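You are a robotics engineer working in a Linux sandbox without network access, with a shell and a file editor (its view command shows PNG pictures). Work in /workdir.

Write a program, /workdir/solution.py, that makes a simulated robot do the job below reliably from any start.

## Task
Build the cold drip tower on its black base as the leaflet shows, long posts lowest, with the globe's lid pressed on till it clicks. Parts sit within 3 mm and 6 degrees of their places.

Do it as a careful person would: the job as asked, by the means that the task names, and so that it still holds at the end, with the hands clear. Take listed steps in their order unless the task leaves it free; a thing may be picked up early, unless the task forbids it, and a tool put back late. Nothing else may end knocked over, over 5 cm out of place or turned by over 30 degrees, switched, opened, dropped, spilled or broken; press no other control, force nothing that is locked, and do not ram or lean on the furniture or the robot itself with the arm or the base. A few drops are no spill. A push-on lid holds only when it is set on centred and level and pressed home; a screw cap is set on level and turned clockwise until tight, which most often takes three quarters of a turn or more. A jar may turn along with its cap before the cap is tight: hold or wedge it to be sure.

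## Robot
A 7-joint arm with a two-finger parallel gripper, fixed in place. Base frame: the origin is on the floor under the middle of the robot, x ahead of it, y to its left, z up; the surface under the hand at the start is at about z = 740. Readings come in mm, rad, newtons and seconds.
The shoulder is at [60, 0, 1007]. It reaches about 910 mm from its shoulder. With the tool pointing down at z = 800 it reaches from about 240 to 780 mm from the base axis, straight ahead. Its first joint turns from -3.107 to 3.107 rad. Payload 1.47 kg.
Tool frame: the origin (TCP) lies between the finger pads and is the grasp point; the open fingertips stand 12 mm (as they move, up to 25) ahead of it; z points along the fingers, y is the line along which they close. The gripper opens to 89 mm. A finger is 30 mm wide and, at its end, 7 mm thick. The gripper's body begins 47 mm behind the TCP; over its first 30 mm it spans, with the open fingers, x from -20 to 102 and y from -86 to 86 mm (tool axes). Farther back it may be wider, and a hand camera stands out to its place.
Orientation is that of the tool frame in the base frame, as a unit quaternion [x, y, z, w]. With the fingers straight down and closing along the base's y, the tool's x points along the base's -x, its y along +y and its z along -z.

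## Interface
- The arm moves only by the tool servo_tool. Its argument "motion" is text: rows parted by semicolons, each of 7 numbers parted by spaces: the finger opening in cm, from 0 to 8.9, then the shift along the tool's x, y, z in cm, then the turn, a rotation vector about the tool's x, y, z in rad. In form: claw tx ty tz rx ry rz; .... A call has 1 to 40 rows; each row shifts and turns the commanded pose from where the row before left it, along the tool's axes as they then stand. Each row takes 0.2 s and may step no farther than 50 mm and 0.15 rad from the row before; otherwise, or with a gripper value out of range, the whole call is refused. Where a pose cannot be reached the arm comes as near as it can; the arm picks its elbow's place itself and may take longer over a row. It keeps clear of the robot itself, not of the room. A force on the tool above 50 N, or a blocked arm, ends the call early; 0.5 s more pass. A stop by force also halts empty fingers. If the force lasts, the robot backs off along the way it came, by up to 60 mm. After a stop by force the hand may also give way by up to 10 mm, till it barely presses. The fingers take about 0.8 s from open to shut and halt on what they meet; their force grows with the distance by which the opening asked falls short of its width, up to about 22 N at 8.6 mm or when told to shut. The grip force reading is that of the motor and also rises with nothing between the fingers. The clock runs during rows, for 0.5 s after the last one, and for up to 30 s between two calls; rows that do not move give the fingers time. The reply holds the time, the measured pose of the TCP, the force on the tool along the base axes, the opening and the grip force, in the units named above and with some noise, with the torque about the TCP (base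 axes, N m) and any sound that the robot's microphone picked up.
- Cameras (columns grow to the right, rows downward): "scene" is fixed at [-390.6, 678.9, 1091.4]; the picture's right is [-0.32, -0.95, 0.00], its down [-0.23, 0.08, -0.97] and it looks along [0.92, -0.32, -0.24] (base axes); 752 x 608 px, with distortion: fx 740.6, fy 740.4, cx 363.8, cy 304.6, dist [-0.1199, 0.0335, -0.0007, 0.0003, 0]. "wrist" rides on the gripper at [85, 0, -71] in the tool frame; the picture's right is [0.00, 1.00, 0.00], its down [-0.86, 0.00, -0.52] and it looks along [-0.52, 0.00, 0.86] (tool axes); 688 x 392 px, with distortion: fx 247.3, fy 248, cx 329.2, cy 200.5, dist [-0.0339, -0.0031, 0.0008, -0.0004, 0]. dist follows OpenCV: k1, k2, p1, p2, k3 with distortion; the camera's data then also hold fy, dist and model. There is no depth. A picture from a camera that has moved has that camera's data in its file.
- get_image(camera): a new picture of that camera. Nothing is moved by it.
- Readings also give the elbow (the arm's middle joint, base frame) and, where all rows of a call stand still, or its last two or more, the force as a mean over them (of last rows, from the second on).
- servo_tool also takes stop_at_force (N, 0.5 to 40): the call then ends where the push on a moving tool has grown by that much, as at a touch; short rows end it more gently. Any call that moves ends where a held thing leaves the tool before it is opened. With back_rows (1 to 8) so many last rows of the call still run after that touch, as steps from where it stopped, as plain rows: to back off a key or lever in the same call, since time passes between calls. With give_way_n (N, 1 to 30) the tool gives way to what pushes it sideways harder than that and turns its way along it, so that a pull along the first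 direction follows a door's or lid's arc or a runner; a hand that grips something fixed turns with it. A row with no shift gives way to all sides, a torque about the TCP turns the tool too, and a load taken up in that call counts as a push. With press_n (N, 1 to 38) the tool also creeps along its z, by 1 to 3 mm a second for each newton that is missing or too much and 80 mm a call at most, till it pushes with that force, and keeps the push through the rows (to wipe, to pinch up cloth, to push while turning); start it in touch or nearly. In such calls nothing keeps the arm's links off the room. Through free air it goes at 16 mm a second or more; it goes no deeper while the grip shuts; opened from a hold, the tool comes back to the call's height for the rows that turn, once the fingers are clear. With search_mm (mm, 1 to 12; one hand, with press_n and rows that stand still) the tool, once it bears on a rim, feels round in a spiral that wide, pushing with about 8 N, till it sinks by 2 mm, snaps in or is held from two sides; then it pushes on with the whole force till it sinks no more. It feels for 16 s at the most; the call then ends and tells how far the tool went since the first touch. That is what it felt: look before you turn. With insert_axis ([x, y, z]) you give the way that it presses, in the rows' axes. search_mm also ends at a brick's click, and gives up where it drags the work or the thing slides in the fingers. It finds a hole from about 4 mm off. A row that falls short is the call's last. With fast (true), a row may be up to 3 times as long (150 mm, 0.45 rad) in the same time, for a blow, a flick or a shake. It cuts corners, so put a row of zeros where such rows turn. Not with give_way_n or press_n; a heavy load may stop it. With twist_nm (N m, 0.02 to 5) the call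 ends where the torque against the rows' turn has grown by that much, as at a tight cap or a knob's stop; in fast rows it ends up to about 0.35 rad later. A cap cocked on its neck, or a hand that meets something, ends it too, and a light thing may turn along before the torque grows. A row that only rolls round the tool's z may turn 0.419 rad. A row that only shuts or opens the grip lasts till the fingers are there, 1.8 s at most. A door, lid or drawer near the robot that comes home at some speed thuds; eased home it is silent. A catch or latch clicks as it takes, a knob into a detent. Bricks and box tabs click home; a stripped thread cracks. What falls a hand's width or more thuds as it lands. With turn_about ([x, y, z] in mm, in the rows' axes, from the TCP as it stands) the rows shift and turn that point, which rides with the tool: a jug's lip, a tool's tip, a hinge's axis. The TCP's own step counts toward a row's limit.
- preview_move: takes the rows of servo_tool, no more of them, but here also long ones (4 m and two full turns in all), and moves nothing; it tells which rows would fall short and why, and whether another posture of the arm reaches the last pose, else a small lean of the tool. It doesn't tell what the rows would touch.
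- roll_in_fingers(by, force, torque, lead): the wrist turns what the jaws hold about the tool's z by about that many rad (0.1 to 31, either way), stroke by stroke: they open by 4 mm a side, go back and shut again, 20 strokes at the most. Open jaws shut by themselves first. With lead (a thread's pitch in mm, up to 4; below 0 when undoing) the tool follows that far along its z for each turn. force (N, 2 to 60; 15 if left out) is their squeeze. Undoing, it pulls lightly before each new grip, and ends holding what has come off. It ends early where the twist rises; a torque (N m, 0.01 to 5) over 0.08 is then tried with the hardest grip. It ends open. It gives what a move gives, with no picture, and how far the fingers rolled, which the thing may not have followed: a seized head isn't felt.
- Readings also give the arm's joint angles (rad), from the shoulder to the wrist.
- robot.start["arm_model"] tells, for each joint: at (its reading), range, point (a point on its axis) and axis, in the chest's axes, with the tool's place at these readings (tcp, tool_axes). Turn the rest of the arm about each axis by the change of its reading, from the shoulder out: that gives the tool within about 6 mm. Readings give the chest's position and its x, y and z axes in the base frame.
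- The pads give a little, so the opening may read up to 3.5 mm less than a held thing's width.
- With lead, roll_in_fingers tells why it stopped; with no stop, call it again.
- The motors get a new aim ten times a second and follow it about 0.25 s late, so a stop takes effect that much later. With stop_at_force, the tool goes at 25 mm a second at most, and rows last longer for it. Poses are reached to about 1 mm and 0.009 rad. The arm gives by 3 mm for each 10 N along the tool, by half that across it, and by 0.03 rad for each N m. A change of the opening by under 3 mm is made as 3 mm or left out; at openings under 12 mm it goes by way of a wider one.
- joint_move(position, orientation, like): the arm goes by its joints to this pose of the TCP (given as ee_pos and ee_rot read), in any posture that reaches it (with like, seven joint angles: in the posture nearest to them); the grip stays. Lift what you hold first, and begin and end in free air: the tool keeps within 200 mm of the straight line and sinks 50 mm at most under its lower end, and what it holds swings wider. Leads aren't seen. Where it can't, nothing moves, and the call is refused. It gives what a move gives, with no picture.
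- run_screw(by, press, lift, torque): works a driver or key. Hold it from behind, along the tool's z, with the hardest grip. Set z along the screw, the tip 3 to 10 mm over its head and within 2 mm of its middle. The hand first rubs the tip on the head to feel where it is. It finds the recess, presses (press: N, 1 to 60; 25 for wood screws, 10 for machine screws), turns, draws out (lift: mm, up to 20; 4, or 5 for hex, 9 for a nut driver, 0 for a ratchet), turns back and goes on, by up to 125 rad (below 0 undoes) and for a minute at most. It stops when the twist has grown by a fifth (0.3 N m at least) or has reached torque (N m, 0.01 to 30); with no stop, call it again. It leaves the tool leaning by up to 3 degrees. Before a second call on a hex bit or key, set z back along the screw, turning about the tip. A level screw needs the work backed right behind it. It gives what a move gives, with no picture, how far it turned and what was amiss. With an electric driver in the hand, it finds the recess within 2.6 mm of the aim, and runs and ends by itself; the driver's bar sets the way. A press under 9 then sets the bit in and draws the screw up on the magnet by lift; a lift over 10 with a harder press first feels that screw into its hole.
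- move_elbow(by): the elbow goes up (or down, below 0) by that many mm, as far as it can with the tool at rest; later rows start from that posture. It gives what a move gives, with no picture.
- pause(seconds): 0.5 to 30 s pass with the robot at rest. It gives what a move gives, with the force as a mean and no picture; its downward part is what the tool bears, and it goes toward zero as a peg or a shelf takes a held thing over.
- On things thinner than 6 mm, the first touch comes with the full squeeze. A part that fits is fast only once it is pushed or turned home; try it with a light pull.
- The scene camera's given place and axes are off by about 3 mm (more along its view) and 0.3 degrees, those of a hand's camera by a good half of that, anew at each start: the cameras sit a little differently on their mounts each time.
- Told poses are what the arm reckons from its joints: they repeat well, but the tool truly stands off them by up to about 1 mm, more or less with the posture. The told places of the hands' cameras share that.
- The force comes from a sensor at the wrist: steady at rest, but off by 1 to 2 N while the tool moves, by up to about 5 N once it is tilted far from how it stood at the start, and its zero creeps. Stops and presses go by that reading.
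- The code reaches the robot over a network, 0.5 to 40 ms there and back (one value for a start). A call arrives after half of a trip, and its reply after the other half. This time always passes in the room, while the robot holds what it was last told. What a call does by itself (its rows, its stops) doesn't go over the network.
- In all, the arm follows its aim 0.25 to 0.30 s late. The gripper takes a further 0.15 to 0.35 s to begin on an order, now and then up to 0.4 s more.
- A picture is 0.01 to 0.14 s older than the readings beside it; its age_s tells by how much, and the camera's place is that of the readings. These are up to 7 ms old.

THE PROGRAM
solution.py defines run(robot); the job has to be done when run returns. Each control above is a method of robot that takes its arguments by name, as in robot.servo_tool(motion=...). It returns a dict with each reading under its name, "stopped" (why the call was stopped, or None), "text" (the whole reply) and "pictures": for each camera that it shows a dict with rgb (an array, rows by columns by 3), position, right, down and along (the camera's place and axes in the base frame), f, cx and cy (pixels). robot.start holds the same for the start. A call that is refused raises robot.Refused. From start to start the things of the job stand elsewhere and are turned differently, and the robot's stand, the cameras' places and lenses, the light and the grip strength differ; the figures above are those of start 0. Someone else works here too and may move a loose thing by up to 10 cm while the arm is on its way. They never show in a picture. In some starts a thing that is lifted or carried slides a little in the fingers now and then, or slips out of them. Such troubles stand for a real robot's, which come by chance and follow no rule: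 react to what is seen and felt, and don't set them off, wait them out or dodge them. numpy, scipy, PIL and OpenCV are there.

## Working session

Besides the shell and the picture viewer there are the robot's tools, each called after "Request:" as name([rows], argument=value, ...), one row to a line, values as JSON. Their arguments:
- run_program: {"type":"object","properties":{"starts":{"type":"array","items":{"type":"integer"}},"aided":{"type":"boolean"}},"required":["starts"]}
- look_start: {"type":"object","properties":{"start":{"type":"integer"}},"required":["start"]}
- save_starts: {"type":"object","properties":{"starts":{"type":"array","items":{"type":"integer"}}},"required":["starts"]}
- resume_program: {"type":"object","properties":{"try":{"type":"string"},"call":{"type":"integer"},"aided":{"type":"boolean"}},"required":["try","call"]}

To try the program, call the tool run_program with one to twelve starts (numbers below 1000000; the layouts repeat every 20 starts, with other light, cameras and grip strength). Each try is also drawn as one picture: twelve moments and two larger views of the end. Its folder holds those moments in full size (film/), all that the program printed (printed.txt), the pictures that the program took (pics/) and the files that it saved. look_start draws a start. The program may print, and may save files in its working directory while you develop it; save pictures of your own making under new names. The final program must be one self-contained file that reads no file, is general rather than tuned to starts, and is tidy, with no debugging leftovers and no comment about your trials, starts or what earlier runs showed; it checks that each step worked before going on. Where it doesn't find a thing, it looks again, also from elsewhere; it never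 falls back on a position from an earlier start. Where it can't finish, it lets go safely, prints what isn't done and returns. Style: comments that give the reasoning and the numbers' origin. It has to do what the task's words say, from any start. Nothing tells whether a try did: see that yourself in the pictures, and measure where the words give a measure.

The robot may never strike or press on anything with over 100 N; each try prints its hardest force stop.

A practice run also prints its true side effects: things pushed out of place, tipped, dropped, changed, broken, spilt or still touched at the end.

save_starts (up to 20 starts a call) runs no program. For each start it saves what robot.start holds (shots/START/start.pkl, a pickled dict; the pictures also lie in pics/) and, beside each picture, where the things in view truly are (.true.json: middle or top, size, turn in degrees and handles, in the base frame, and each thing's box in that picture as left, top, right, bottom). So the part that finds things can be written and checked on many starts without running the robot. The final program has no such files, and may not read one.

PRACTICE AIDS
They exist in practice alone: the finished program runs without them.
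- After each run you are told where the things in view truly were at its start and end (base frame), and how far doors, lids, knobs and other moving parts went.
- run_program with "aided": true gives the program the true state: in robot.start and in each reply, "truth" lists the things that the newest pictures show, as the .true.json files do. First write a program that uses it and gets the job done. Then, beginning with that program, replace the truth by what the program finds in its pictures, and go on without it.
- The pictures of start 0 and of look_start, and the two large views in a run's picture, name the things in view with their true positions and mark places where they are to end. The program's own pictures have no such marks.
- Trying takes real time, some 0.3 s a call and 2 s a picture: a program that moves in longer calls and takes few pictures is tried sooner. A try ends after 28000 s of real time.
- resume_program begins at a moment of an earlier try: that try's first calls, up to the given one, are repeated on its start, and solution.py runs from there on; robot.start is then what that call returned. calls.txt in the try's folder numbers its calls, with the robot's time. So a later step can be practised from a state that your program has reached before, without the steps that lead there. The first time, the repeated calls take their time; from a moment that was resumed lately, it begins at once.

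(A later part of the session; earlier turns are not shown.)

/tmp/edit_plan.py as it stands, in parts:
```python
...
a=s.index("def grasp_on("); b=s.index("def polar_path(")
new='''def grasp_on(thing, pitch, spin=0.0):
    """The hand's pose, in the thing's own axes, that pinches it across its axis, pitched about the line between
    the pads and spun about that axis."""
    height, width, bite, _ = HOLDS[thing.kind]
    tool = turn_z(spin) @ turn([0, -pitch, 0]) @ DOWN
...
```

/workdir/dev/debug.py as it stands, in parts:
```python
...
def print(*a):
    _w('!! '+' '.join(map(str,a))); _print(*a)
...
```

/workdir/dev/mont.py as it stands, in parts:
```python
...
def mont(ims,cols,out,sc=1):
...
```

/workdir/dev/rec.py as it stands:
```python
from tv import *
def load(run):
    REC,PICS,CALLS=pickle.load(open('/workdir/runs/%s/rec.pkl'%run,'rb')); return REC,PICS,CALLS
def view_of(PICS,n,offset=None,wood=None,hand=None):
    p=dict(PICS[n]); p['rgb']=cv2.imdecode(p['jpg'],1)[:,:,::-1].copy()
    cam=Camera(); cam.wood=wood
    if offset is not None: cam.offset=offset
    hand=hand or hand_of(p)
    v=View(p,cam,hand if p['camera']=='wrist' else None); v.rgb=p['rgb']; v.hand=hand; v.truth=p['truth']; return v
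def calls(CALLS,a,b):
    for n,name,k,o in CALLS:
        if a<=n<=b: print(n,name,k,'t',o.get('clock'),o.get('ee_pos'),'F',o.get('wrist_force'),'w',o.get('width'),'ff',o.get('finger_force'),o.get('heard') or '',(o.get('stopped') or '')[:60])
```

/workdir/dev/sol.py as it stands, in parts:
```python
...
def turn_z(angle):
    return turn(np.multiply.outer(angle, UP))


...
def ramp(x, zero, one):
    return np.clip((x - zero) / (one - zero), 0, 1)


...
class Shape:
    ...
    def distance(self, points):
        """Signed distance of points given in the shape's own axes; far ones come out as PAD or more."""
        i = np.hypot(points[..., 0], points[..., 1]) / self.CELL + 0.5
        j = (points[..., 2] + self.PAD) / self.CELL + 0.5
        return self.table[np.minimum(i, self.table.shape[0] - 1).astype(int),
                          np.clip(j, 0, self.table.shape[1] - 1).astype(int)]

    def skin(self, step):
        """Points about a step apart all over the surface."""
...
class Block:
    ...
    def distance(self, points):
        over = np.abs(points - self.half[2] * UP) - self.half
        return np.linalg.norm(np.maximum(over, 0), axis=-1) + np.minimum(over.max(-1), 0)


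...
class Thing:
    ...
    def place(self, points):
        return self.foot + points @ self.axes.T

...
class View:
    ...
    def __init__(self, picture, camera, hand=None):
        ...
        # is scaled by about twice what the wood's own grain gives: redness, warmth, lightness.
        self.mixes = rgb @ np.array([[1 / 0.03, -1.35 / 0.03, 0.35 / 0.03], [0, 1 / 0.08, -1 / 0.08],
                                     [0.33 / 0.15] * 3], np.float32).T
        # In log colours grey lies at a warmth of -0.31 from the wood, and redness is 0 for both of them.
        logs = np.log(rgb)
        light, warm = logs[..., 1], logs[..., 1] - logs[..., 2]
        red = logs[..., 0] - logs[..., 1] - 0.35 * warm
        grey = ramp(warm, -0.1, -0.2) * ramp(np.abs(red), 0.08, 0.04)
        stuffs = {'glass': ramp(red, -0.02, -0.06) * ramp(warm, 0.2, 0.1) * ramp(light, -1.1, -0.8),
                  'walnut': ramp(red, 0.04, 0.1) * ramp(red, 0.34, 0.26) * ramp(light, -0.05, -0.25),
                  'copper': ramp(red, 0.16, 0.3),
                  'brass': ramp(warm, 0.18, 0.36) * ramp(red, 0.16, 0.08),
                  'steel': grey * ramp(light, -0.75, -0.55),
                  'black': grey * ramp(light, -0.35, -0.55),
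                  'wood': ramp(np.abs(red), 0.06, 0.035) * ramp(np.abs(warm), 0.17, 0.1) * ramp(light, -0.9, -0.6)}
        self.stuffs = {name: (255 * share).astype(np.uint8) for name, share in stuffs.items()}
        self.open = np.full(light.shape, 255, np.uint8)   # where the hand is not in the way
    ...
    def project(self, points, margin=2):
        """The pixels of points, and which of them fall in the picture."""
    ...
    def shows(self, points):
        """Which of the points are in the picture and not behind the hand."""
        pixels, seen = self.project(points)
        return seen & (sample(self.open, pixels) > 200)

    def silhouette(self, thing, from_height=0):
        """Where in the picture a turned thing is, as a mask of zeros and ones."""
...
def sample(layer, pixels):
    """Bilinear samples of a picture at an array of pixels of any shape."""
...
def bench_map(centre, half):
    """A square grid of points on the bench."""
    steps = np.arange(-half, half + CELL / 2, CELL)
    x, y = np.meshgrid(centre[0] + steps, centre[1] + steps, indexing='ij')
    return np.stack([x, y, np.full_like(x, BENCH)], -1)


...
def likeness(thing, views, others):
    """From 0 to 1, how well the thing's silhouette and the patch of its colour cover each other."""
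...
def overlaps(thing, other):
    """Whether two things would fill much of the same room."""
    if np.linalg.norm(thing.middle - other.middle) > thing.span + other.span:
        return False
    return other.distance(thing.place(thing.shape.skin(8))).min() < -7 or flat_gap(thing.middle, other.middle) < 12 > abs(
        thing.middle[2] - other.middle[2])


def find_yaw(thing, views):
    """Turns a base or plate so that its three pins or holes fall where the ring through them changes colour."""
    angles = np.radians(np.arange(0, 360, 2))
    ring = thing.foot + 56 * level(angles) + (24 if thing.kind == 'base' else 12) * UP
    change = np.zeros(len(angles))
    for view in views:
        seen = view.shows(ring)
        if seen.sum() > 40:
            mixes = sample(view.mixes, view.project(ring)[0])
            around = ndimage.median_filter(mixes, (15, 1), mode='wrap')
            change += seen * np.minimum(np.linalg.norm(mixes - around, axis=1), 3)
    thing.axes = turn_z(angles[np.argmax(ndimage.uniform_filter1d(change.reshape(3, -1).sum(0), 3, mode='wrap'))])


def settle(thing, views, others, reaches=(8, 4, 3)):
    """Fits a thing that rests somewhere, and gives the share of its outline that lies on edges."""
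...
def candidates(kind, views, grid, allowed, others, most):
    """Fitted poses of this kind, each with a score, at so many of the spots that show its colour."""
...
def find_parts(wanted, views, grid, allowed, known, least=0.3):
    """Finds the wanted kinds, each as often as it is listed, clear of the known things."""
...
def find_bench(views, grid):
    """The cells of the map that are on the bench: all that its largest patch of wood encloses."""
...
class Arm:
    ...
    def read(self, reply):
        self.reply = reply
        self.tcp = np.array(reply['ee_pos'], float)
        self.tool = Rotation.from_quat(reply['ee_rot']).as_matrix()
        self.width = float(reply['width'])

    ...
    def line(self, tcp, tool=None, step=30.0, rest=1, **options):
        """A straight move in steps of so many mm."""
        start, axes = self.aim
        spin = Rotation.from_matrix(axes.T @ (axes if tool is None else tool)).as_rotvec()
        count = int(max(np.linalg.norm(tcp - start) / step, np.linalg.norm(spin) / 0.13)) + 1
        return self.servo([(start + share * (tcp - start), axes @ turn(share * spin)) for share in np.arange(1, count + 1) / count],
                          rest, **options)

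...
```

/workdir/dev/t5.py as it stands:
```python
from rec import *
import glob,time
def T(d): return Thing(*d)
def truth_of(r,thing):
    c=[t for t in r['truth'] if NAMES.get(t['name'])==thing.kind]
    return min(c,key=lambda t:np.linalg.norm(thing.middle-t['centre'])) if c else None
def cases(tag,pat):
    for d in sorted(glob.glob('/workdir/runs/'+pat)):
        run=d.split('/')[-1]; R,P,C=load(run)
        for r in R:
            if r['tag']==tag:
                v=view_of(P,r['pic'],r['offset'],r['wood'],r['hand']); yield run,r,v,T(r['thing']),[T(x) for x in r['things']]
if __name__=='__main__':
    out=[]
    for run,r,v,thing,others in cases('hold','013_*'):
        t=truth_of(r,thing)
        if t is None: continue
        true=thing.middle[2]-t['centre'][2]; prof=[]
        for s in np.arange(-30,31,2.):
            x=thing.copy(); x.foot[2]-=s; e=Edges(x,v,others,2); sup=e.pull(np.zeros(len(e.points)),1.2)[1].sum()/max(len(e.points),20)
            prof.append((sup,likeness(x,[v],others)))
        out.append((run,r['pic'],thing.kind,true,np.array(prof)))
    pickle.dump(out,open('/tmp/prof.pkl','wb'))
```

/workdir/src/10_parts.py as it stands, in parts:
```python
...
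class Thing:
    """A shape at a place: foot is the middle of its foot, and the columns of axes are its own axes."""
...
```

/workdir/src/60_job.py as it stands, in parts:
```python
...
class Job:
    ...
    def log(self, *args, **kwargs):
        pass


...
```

View /tmp/v/a.png

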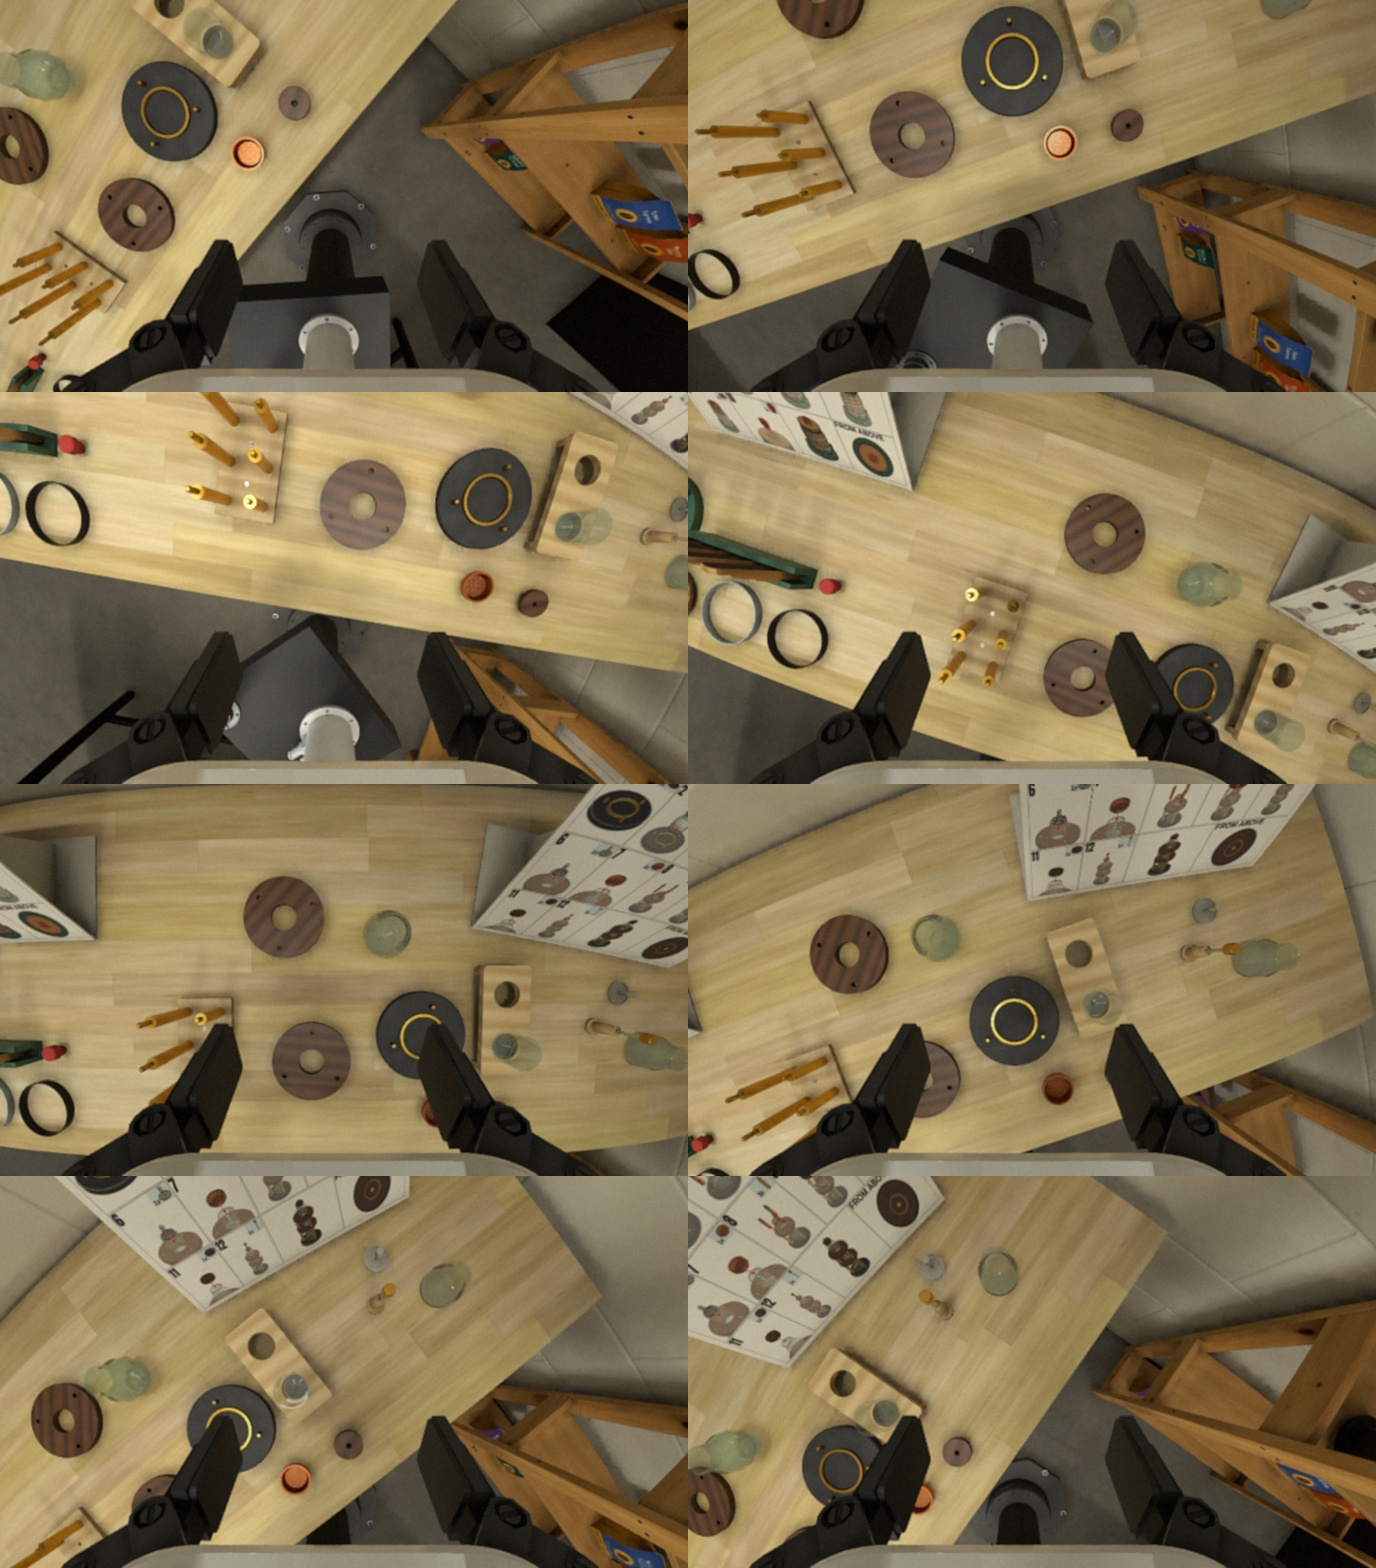

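```bash
cd /workdir/dev && cat t2.py; cat > /tmp/a.py <<'E'
import sys; sys.path.insert(0,'/workdir/dev')
from t5 import *
R,P,C=load('013_start4')
ks=sorted(P)[:11]
V=[view_of(P,k) for k in ks[:8]]
w=np.median([v.wood for v in V],0)
V=[view_of(P,k,wood=w,offset=R[0]['offset']) for k in ks[:8]]
things=[T(x) for x in R[0]['things']]
known=[t for t in things if t.shape.stuff!='glass']
grid=bench_map([534,232],680); bench=find_bench(V,grid)
for kind in('cylinder','globe','carafe'):
    for c in candidates(kind,V,grid,bench,known,7): print(kind,c.middle,round(np.degrees(c.tilt)),round(c.score,2),round(likeness(c,V,known),2))
ims=[v.stuffs['glass'] for v in V]
cv2.imwrite('/tmp/v/a.png',np.vstack([np.hstack(ims[i:i+2]) for i in range(0,8,2)]))
E
python3 /tmp/a.py
```

```text
from tv import *
import time
KIT=['base','carafe']+['long post','short post']*3+['plate']*2+['cylinder','disc','spreader','globe','lid','rod']
ims=[]
for d in [runs()[int(a)] for a in sys.argv[1:]] or runs():
    S=shots(d)[:8]; V=mkviews([s['pic'] for s in S]); TT=alltruth(S); t0=time.time()
    b=[t for t in TT if t['name']=='tower base'][0]['centre']
    grid=bench_map(b,640); bench=find_bench(V,grid); L=find_leaflets(V,grid,bench); t1=time.time()
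    allowed=bench.copy()
    for l in L:
        q=(grid-l.foot)@turn_z(l.yaw); allowed&=~((abs(q[...,0])<230)&(q[...,1]>0))
    F=find_parts(['base','plate','plate'],V,grid,allowed,L); fit([(f,freedom(3,0,0,.05)) for f in F],V,F,mount=freedom(1.2,2.5,.003,.003)); F+=find_parts([k for k in KIT if k not in('base','plate')],V,grid,allowed,L+F); t2=time.time(); R=find_rack(V,grid,allowed)
    out=[]
    for t in TT:
        c=[f for f in F if f.kind==NAMES[t['name']]]
        if not c: out.append('MISSING '+t['name']); continue
        f=min(c,key=lambda f:flat_gap(f.middle,t['centre'])); p=f.place(f.shape.skin(3)); mid=(p.min(0)+p.max(0))/2; e=mid-t['centre']; e[2]=(p[:,2].min()-t['foot_top_z'][0])*(t['tilt']<5)
        ye=np.degrees(wrap(f.yaw-np.radians(t['yaw']+90),np.radians(120))) if f.kind in('base','plate') else 0
        if np.linalg.norm(e)>4.5 or abs(np.degrees(f.tilt)-t['tilt'])>3 or abs(ye)>1.5 or f.score<0.45: out.append(f"{f.kind} e{e} tilt {np.degrees(f.tilt):.0f}/{t['tilt']} yaw {ye:.1f} s{f.score:.2f}")
    print(d[-3:],'%.1f %.1f %.1f'%(t1-t0,t2-t1,time.time()-t2),len(L),'rack',[(round(np.degrees(r.yaw)),round(float(r.score),2)) for r in R],out)
    ims.append(cv2.resize(draw(V[5],F+L+R,sc=2),None,fx=.5,fy=.5,interpolation=cv2.INTER_AREA))
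mont(ims[:8],2,'/tmp/v/a.png')
cylinder [606.74 402.58 777.  ] 0 0.37 0.78
cylinder [606.85 402.04 777.  ] 0 0.37 0.77
cylinder [608.6  406.14 774.96] 17 0.33 0.75
cylinder [607.61 408.13 771.19] 25 0.39 0.78
cylinder [614.41 421.98 768.83] 66 0.37 0.74
cylinder [605.82 405.07 772.85] 81 0.34 0.75
cylinder [ 813.87 -103.85  770.25] 0 0.35 0.65
cylinder [ 814.14 -103.64  778.85] 16 0.32 0.6
cylinder [ 811.27 -101.97  769.87] 28 0.36 0.67
cylinder [ 815.81 -103.02  774.55] 20 0.34 0.63
cylinder [ 819.17 -112.14  767.65] 74 0.32 0.67
cylinder [ 815.91 -106.93  767.16] 74 0.36 0.66
cylinder [624.48 120.45 783.  ] 0 0.31 0.43
cylinder [624.44 120.32 783.  ] 0 0.31 0.43
cylinder [629.8  115.26 780.13] 14 0.27 0.44
cylinder [632.51 116.19 779.04] 15 0.25 0.43
cylinder [629.33 106.07 766.9 ] 74 0.19 0.33
cylinder [631.62 115.25 768.5 ] 66 0.17 0.34
cylinder [-13.03 737.03 777.  ] 0 0.32 0.63
cylinder [-10.64 735.96 783.  ] 0 0.32 0.61
cylinder [-24.32 747.06 775.71] 20 0.34 0.63
cylinder [-11.4  734.43 774.57] 23 0.34 0.66
cylinder [-18.14 739.35 767.61] 79 0.32 0.61
cylinder [-19.44 740.   767.52] 69 0.39 0.73
cylinder [ 697.25 -218.56  777.  ] 0 0.11 0.35
cylinder [ 696.51 -218.35  783.  ] 0 0.12 0.34
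cylinder [ 705.44 -230.47  775.02] 21 0.12 0.34
cylinder [ 698.65 -227.16  775.68] 26 0.13 0.34
cylinder [ 707.84 -233.44  768.54] 75 0.13 0.37
cylinder [ 700.2  -223.16  766.78] 70 0.13 0.37
cylinder [ 654.33 -174.74  777.  ] 0 0.12 0.37
cylinder [ 655.98 -177.79  783.  ] 0 0.13 0.37
cylinder [ 659.97 -181.24  775.28] 22 0.12 0.37
cylinder [ 659.77 -183.22  775.09] 23 0.13 0.37
cylinder [ 657.03 -180.79  768.29] 71 0.13 0.38
cylinder [ 665.15 -190.51  768.63] 74 0.13 0.35
cylinder [189.11 863.25 777.  ] 0 0.31 0.59
cylinder [211.25 895.5  783.  ] 0 0.28 0.64
cylinder [201.25 879.33 774.2 ] 26 0.29 0.72
cylinder [202.44 887.45 774.35] 24 0.31 0.66
cylinder [208.62 874.31 768.12] 71 0.29 0.66
cylinder [195.39 862.9  766.31] 70 0.38 0.68
globe [607.27 406.76 788.  ] 0 0.61 0.88
globe [607.24 406.72 788.  ] 0 0.61 0.88
globe [607.51 406.46 788.69] 26 0.53 0.82
globe [607.36 406.35 789.27] 17 0.57 0.85
globe [606.94 413.24 780.14] 60 0.45 0.8
globe [607.48 418.19 781.47] 60 0.38 0.75
globe [ 811.41 -101.16  788.  ] 0 0.33 0.55
globe [808.54 -99.25 795.04] 7 0.28 0.48
globe [822.76 -99.86 783.72] 22 0.29 0.54
globe [ 821.61 -101.56  782.63] 27 0.32 0.51
globe [ 820.53 -103.73  773.88] 50 0.33 0.58
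globe [ 821.03 -113.29  777.78] 57 0.31 0.52
globe [-26.85 749.21 788.  ] 0 0.26 0.5
globe [-15.21 742.   801.  ] 0 0.25 0.48
globe [ -8.87 736.78 785.54] 26 0.22 0.47
globe [-21.08 741.1  785.85] 25 0.23 0.48
globe [-23.99 753.77 777.71] 67 0.27 0.51
globe [-10.07 748.13 777.29] 57 0.25 0.44
globe [634.32 120.82 788.  ] 0 0.18 0.3
globe [629.24 119.41 801.  ] 0 0.18 0.29
globe [632.43 110.98 782.54] 26 0.22 0.33
globe [634.42 123.92 786.55] 23 0.16 0.28
globe [634.18 109.19 782.32] 56 0.17 0.3
globe [641.38 108.63 778.23] 57 0.12 0.28
globe [ 668.09 -185.59  788.  ] 0 0.14 0.34
globe [ 662.29 -176.24  801.  ] 0 0.11 0.33
globe [ 663.11 -178.3   784.51] 20 0.14 0.34
globe [ 672.49 -186.01  785.81] 28 0.13 0.33
globe [ 666.12 -190.36  778.28] 55 0.13 0.35
globe [ 676.12 -191.68  779.73] 58 0.12 0.33
globe [-94.12 876.65 785.96] 23 0.2 0.34
globe [-85.51 860.5  785.62] 28 0.18 0.36
globe [-96.18 873.69 778.13] 59 0.2 0.31
globe [-93.33 875.67 778.19] 62 0.2 0.29
globe [197.17 870.19 788.44] 6 0.36 0.69
globe [192.62 878.46 785.41] 25 0.27 0.65
globe [209.55 857.18 786.16] 24 0.38 0.7
globe [188.32 860.07 778.51] 62 0.34 0.55
globe [209.55 857.1  779.13] 60 0.38 0.72
carafe [607.07 422.82 777.  ] 0 0.34 0.73
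carafe [601.12 427.48 776.84] 97 0.37 0.75
carafe [613.59 405.46 773.87] 87 0.39 0.73
carafe [ 824.26 -109.62  777.  ] 0 0.5 0.65
carafe [ 830.06 -116.91  771.77] 87 0.39 0.61
carafe [816.46 -97.71 772.31] 84 0.33 0.59
carafe [-15.72 747.21 777.  ] 0 0.31 0.48
carafe [-25.83 747.54 773.34] 95 0.34 0.62
carafe [-27.03 761.48 772.37] 88 0.26 0.5
carafe [632.54 108.88 776.97] 6 0.21 0.35
carafe [648.82  97.09 773.92] 92 0.15 0.3
carafe [622.96  96.34 772.36] 85 0.17 0.31
carafe [ 700.76 -222.98  777.92] 6 0.14 0.34
carafe [ 693.22 -215.49  772.6 ] 90 0.14 0.36
carafe [ 687.5  -211.81  772.64] 92 0.13 0.34
carafe [209.01 875.51 777.  ] 0 0.32 0.69
carafe [209.67 874.98 773.2 ] 91 0.31 0.66
carafe [207.29 897.51 773.59] 88 0.24 0.62
```

View /tmp/v/a.png

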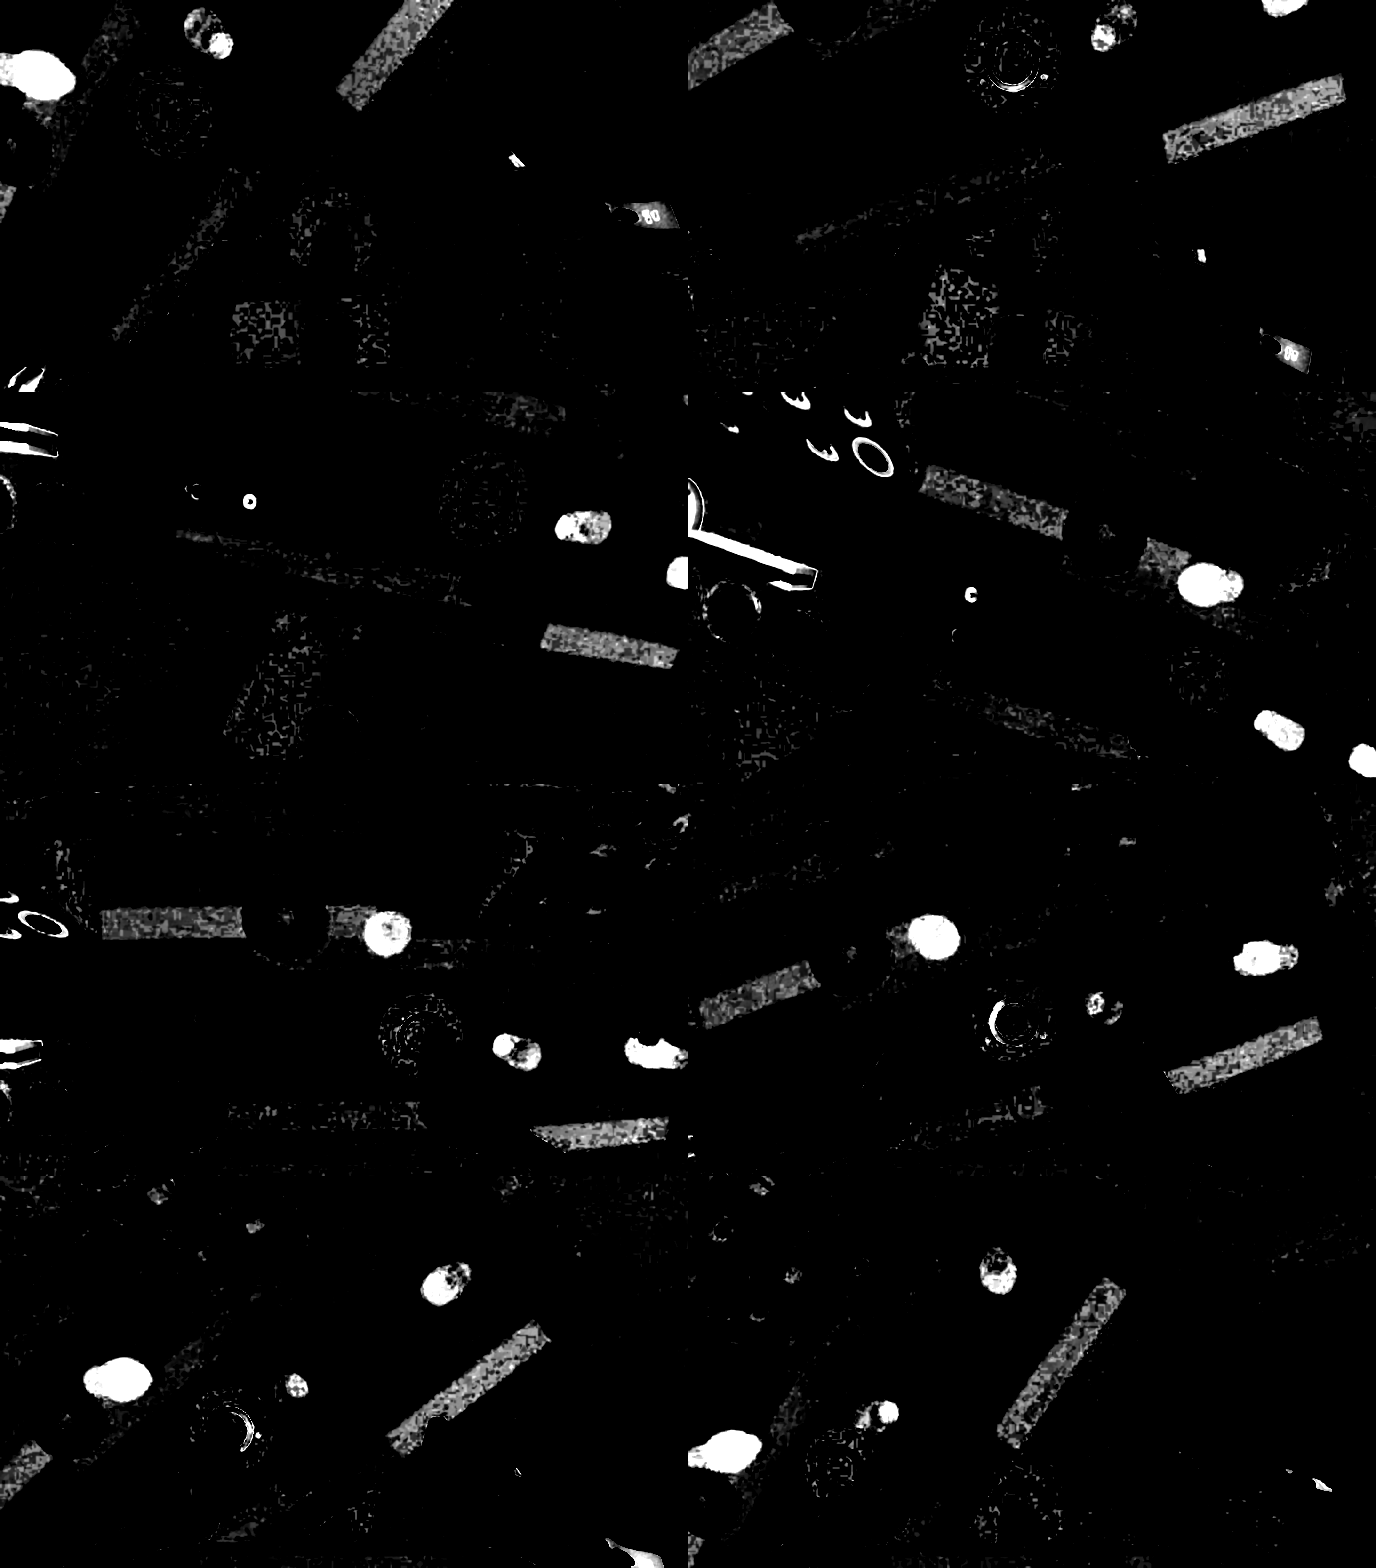

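```bash
cd /workdir/dev && cat > /tmp/a.py <<'E'
import sys; sys.path.insert(0,'/workdir/dev')
from t5 import *
def feats(v):
    rgb=cv2.GaussianBlur(v.rgb.astype(np.float32),(0,0),0.7)+4; logs=np.log(rgb)-v.wood
    light,warm=logs[...,1],logs[...,1]-logs[...,2]; red=logs[...,0]-logs[...,1]-0.35*warm
    return np.stack([red,warm,light],-1)
panels=[]
for st in (4,1,2,5,6,7,8,9,10,15,16,3):
    R,P,C=load('013_start%d'%st)
    ks=sorted(P)[:8]
    V=[view_of(P,k) for k in ks]; w=np.median([v.wood for v in V],0)
    V=[view_of(P,k,wood=w,offset=R[0]['offset']) for k in ks]
    things=[T(x) for x in R[0]['things']]
    if st==4: things=[t for t in things if t.kind!='cylinder']+[Thing('cylinder',[623,121,746])]
    base=[t for t in things if t.kind=='base'][0]
    grid=bench_map(base.foot,400); bench=find_bench(V,grid)
    for t in things: bench&=np.linalg.norm((grid-t.middle)[...,:2],axis=-1)>t.span+15
    im=np.zeros((300,300,3),np.float32)
    for v in V:
        f=feats(v); px,seen=v.project(grid[bench]); W=sample(f,px[seen&v.shows(grid[bench])])
        G=[f[(cv2.erode(v.silhouette(t),np.ones((5,5),np.uint8))>0)&(v.open>0)] for t in things if t.kind=='cylinder'][0]
        G2=np.concatenate([f[(cv2.erode(v.silhouette(t),np.ones((5,5),np.uint8))>0)&(v.open>0)] for t in things if t.kind in('globe','carafe')])
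        for ch,X,k in((2,W,1),(1,G,8),(0,G2,3)):
            h=np.histogram2d(X[:,1],X[:,0],300,[[-.45,.3],[-.25,.125]])[0]; im[...,ch]+=k*cv2.GaussianBlur(h,(0,0),1.5)
    im=(255*np.clip(np.log1p(im)/3.5,0,1)).astype(np.uint8)
    for r in(-.2,-.1,-.06,-.02,0): cv2.line(im,(int((r+.25)*800),0),(int((r+.25)*800),300),(70,70,70))
    for r in(-.3,-.2,-.1,0,.1): cv2.line(im,(0,int((r+.45)*400)),(300,int((r+.45)*400)),(70,70,70))
    cv2.putText(im,str(st),(5,15),0,.5,(255,255,255)); panels.append(im)
    if st==4:
        f=feats(V[2]); print('machine',f[(V[2].stuffs['glass']>200)&(np.arange(688)<60)[None]&(np.arange(392)<80)[:,None]].mean(0))
mont(panels,4,'/tmp/v/a.png')
E
python3 /tmp/a.py
```

```text
machine [-0.25 -0.09 -0.56]
```

View /tmp/v/a.png

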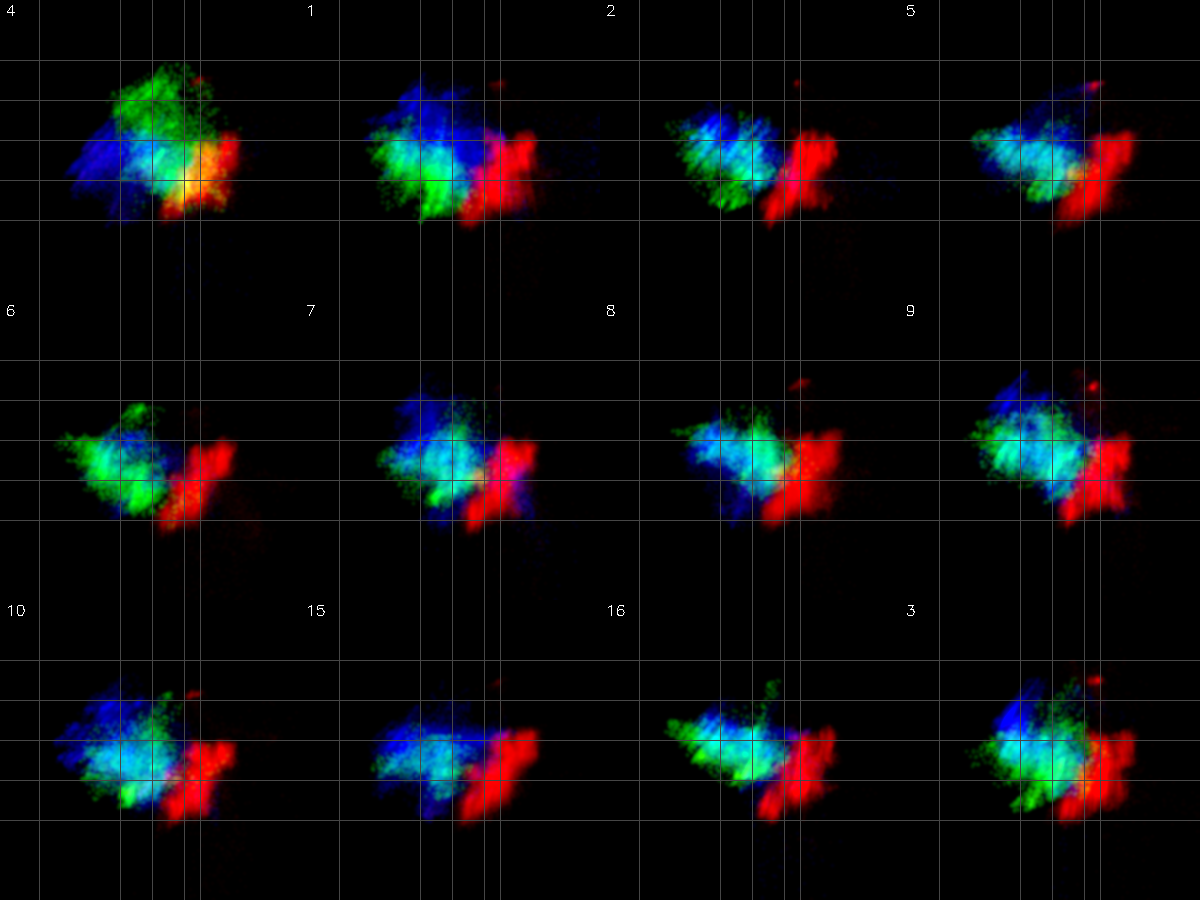

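```bash
cd /workdir && python3 - <<'E'
p='src/20_see.py'; s=open(p).read()
s=s.replace("""        stuffs = {'glass': ramp(red, -0.02, -0.06) * ramp(warm, 0.2, 0.1) * ramp(light, -1.1, -0.8),""",
"""        # The bench's warmer planks are greener and its paler ones redder. Glass is greener than all of them,
        # but never as green as paint.
        tint = red + np.interp(warm, [-0.25, -0.1, 0.15], [0, -0.033, 0.05])
        stuffs = {'glass': ramp(tint, -0.018, -0.048) * ramp(red, -0.24, -0.18) * ramp(warm, 0.2, 0.1) * ramp(light, -1.1, -0.8),""")
open(p,'w').write(s)
E
cd dev; python3 t2.py > /tmp/old.txt 2>&1 & 
sleep 3; cd /workdir; cat src/[0-5]*.py > dev/sol.py; cd dev; python3 t2.py > /tmp/new.txt 2>&1; wait; cat /tmp/old.txt; echo; cat /tmp/new.txt
```

```text
Traceback (most recent call last):
  File "/workdir/dev/t2.py", line 20, in <module>
    print(d[-3:],'%.1f %.1f %.1f'%(t1-t0,t2-t1,time.time()-t2),len(L),'rack',[(round(np.degrees(r.yaw)),round(float(r.score),2)) for r in R],out)
                                                                                                                    ^^^^^^^
AttributeError: 'Thing' object has no attribute 'score'

Traceback (most recent call last):
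  File "/workdir/dev/t2.py", line 20, in <module>
    print(d[-3:],'%.1f %.1f %.1f'%(t1-t0,t2-t1,time.time()-t2),len(L),'rack',[(round(np.degrees(r.yaw)),round(float(r.score),2)) for r in R],out)
                                                                                                                    ^^^^^^^
AttributeError: 'Thing' object has no attribute 'score'
```

```bash
cd /workdir/dev; sed -i "s/\[(round(np.degrees(r.yaw)),round(float(r.score),2)) for r in R\]/len(R)/; s/,out)$/,out,' '.join('%s %.2f'%(f.kind[:3],f.score) for f in F if f.kind in('cylinder','globe','carafe','disc','rod')))/" t2.py; python3 t2.py > /tmp/new.txt 2>&1; cat /tmp/new.txt; cat > /tmp/a.py <<'E'
import sys; sys.path.insert(0,'/workdir/dev')
from t5 import *
KIT=['carafe']+['long post','short post']*3+['cylinder','disc','spreader','globe','lid','rod']
for st in (4,1,2,5,6,7,8,9,10,15,16,3):
    R,P,C=load('013_start%d'%st)
    ks=sorted(P)[:8]
    V=[view_of(P,k) for k in ks]; w=np.median([v.wood for v in V],0)
    V=[view_of(P,k,wood=w,offset=R[0]['offset']) for k in ks]
    things=[T(x) for x in R[0]['things']]
    known=[t for t in things if t.kind in('base','plate','leaflet','rack')]
    base=[t for t in things if t.kind=='base'][0]
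    grid=bench_map(base.foot,680); bench=find_bench(V,grid)
    for l in known:
        if l.kind=='leaflet':
            q=(grid-l.foot)@turn_z(l.yaw); bench&=~((abs(q[...,0])<230)&(q[...,1]>0))
    F=find_parts(KIT,V,grid,bench,known)
    print(st,len(F),' '.join('%s %.2f'%(f.kind[:3],f.score) for f in F if f.kind in('cylinder','globe','carafe','disc','rod')),[f.middle for f in F if f.kind=='cylinder'])
E
python3 /tmp/a.py
```

```text
100 1.2 6.1 0.4 1 rack 1 ['rod e[-593.79  475.75    0.  ] tilt 0/1 yaw 0.0 s0.60'] rod 0.60 dis 0.56 car 0.63 glo 0.62 cyl 0.60
101 1.2 6.0 0.4 1 rack 1 ['rod e[-595.08  478.31    0.  ] tilt 0/1 yaw 0.0 s0.59'] rod 0.59 dis 0.60 car 0.62 glo 0.60 cyl 0.55
102 1.2 5.5 0.4 1 rack 1 ['rod e[-596.15  478.05    0.  ] tilt 0/1 yaw 0.0 s0.65'] rod 0.65 dis 0.68 car 0.71 glo 0.70 cyl 0.55
103 1.2 6.2 0.4 1 rack 1 ['short post e[41.35 43.25  0.  ] tilt 0/0 yaw 0.0 s0.61', 'globe e[ 3.43 -3.75  0.  ] tilt 60/59 yaw 0.0 s0.67', 'rod e[-551.86  517.45    0.  ] tilt 0/1 yaw 0.0 s0.52'] rod 0.52 dis 0.63 glo 0.67 car 0.64 cyl 0.54
104 1.2 6.1 0.4 1 rack 1 ['cylinder e[0.33 0.83 0.  ] tilt 0/0 yaw 0.0 s0.44', 'rod e[-551.93  516.01    0.  ] tilt 0/1 yaw 0.0 s0.58'] rod 0.58 dis 0.46 glo 0.67 car 0.66 cyl 0.44
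105 1.2 5.8 0.4 1 rack 1 ['rod e[-81.48 753.61   0.  ] tilt 0/1 yaw 0.0 s0.48'] rod 0.48 dis 0.60 car 0.72 glo 0.71 cyl 0.56
106 1.3 6.2 0.4 1 rack 1 [] rod 0.54 dis 0.61 glo 0.73 car 0.69 cyl 0.57
107 1.3 6.4 0.4 1 rack 1 [] rod 0.45 dis 0.48 car 0.63 glo 0.61 cyl 0.56
108 1.3 6.1 0.4 1 rack 1 ['rod e[-511.92  565.08    0.  ] tilt 0/1 yaw 0.0 s0.65'] rod 0.65 dis 0.58 car 0.66 glo 0.65 cyl 0.57
109 1.4 6.8 0.4 1 rack 1 ['rod e[-595.47  476.96    0.  ] tilt 0/1 yaw 0.0 s0.62'] rod 0.62 dis 0.48 car 0.67 glo 0.64 cyl 0.54
110 1.4 6.3 0.4 1 rack 1 ['rod e[-593.25  478.39    0.  ] tilt 0/1 yaw 0.0 s0.58'] rod 0.58 dis 0.58 glo 0.62 car 0.61 cyl 0.60
111 1.3 6.4 0.4 1 rack 1 [] rod 0.50 dis 0.58 car 0.71 glo 0.69 cyl 0.54
112 1.3 6.4 0.4 1 rack 1 ['MISSING drip spreader', 'rod e[-597.09  477.7     0.  ] tilt 0/1 yaw 0.0 s0.63'] rod 0.63 dis 0.54 car 0.71 glo 0.62 cyl 0.57
113 1.2 6.1 0.4 1 rack 1 ['cylinder e[ 9.65 -4.26  0.  ] tilt 70/70 yaw 0.0 s0.52', 'rod e[-512.18  563.1     0.  ] tilt 0/1 yaw 0.0 s0.65'] rod 0.65 dis 0.57 car 0.65 glo 0.55 cyl 0.52
114 1.3 6.4 0.4 1 rack 1 ['rod e[-597.62  478.49    0.  ] tilt 0/1 yaw 0.0 s0.61'] rod 0.61 dis 0.67 car 0.64 glo 0.60 cyl 0.56
115 1.3 6.1 0.4 1 rack 1 [] rod 0.49 dis 0.68 car 0.71 glo 0.69 cyl 0.63
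116 1.2 6.2 0.4 1 rack 1 [] rod 0.45 dis 0.53 car 0.67 glo 0.66 cyl 0.56
118 1.3 5.8 0.4 1 rack 1 ['rod e[-554.47  511.71    0.  ] tilt 0/1 yaw 0.0 s0.46'] rod 0.46 dis 0.61 car 0.71 glo 0.65 cyl 0.55
119 1.3 6.7 0.4 1 rack 1 [] rod 0.47 dis 0.69 car 0.74 glo 0.70 cyl 0.57
4 12 rod 0.50 dis 0.46 glo 0.63 car 0.59 []
1 13 rod 0.61 dis 0.60 car 0.65 glo 0.60 cyl 0.55 [array([555.69, 411.69, 777.  ])]
2 13 rod 0.62 dis 0.67 glo 0.65 car 0.63 cyl 0.48 [array([573.34,  22.21, 777.  ])]
5 13 rod 0.52 dis 0.62 car 0.72 glo 0.69 cyl 0.55 [array([ 386.07, -298.25,  777.  ])]
6 12 rod 0.51 car 0.58 cyl 0.53 glo 0.37 [array([666.5 , -50.66, 777.  ])]
7 13 rod 0.47 dis 0.45 car 0.66 glo 0.63 cyl 0.57 [array([372.06, 369.48, 777.  ])]
8 13 rod 0.51 dis 0.61 car 0.63 glo 0.60 cyl 0.50 [array([555.89, 155.57, 777.  ])]
9 13 rod 0.50 dis 0.41 car 0.66 glo 0.59 cyl 0.51 [array([670.02, 177.22, 777.  ])]
10 13 rod 0.53 dis 0.59 car 0.66 glo 0.63 cyl 0.56 [array([330.8 , 271.28, 777.  ])]
15 13 rod 0.46 dis 0.67 car 0.62 glo 0.61 cyl 0.54 [array([310.45,  51.9 , 777.  ])]
16 13 rod 0.49 dis 0.53 car 0.70 glo 0.69 cyl 0.57 [array([668.06,  71.4 , 777.  ])]
3 13 rod 0.57 dis 0.64 glo 0.61 car 0.61 cyl 0.53 [array([555.47, 293.39, 777.  ])]
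```

```bash
cd /workdir && python3 - <<'E'
p='src/30_find.py'; s=open(p).read()
old=s[s.index("    return other.distance(thing.place(thing.shape.skin(8))).min() < -7"):s.index("def find_yaw")]
new="""    depth = -other.distance(thing.place(thing.shape.skin(8))).min()
    return depth > min(7, other.shape.radius / 3) or np.linalg.norm(thing.middle - other.middle) < 15


"""
s=s.replace(old,new); open(p,'w').write(s)
E
cat src/[0-5]*.py > dev/sol.py; head -22 runs/013_start6/log.txt; cd dev; cat > /tmp/a.py <<'E'
import sys; sys.path.insert(0,'/workdir/dev')
from t5 import *
ims=[]
for st in (4,6):
    R,P,C=load('013_start%d'%st)
    ks=sorted(P)[:8]
    V=[view_of(P,k) for k in ks]; w=np.median([v.wood for v in V],0); print(np.exp(w),np.exp(R[0]['wood']))
    V=[view_of(P,k,wood=w,offset=R[0]['offset']) for k in ks]
    things=[T(x) for x in R[0]['things']]
    print(R[0]['offset'])
    for v in V[4:7]: ims+=[v.rgb[:,:,::-1],v.stuffs['glass']]
    if st==4:
        c=Thing('cylinder',[623,121,746]); known=[t for t in things if t.shape.stuff!='glass']
        print(settle(c,V,known),likeness(c,V,known),c.middle)
        known=[t for t in known if t.kind!='rack']
        print(settle(c,V,known),likeness(c,V,known),c.middle)
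mont(ims,2,'/tmp/v/a.png',0.75)
E
python3 /tmp/a.py
```

```text
camera [ 0.4  1.3 -0.   0.1 -0.1 -0.1]
  leaflet [ 835.3 -224.2  876.9] tilt 28 s 0.00
  leaflet [799.3 735.8 876.9] tilt 28 s 0.00
  rack [ 572.3 -159.6  755. ] tilt 0 s 0.00
  plate [457.  217.6 746. ] tilt 0 s 0.77
  plate [726.4 178.5 746. ] tilt 0 s 0.76
  long post [586.7 404.6 809.5] tilt 0 s 0.76
  long post [466.8 404.3 809.5] tilt 0 s 0.75
  long post [526.9 404.4 809.5] tilt 0 s 0.73
  short post [466.8 344.4 791. ] tilt 0 s 0.72
  short post [526.9 344.5 791. ] tilt 0 s 0.71
  short post [586.9 344.5 791. ] tilt 0 s 0.69
  lid [376.3 -16.2 749. ] tilt 0 s 0.72
  globe [ 348.2 -170.   788. ] tilt 0 s 0.58
  carafe [ 590.1 -258.3  777. ] tilt 0 s 0.58
  cylinder [666.3 -50.6 777. ] tilt 0 s 0.55
  base [526.8  -2.5 748. ] tilt 0 s 0.70
23 plan carafe cost 0.27 polar [589.7  -0.5 820.9   0.    0.   -0.1] opening 63.60
  25 seen carafe close False support 0.31 score 0.40 moved [-1.7  1.   0. ] ERR[-0.6 -0.3  0. ] tilt 0/0
  28 seen carafe close True support 0.23 score 0.38 moved [-0.7  0.4  0. ] ERR[-1.2  0.2  0. ] tilt 0/0
  32 gripped carafe  F[ 0.2 -0.1  0.4] w44.1
  34 hold carafe support 0.34 moved [-2.3 -0.   1.2] swung -0.49 ERR[-1.1 -0.2  0.1] tilt 0/0 TRIAL ERR[-2.8  0.8 -1.1] tilt 0/0
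[163.64 143.68  97.83] [163.75 143.68  97.98]
[-0.17  1.41 -5.8   0.   -0.   -0.  ]
0.23836342339542776 0.6132738954200273 [624.4  120.51 783.  ]
0.23172312334157616 0.613572058058453 [624.82 120.58 783.  ]
[191.77 162.99 112.37] [191.79 163.02 112.47]
[ 0.37  1.33 -0.02  0.   -0.   -0.  ]
```

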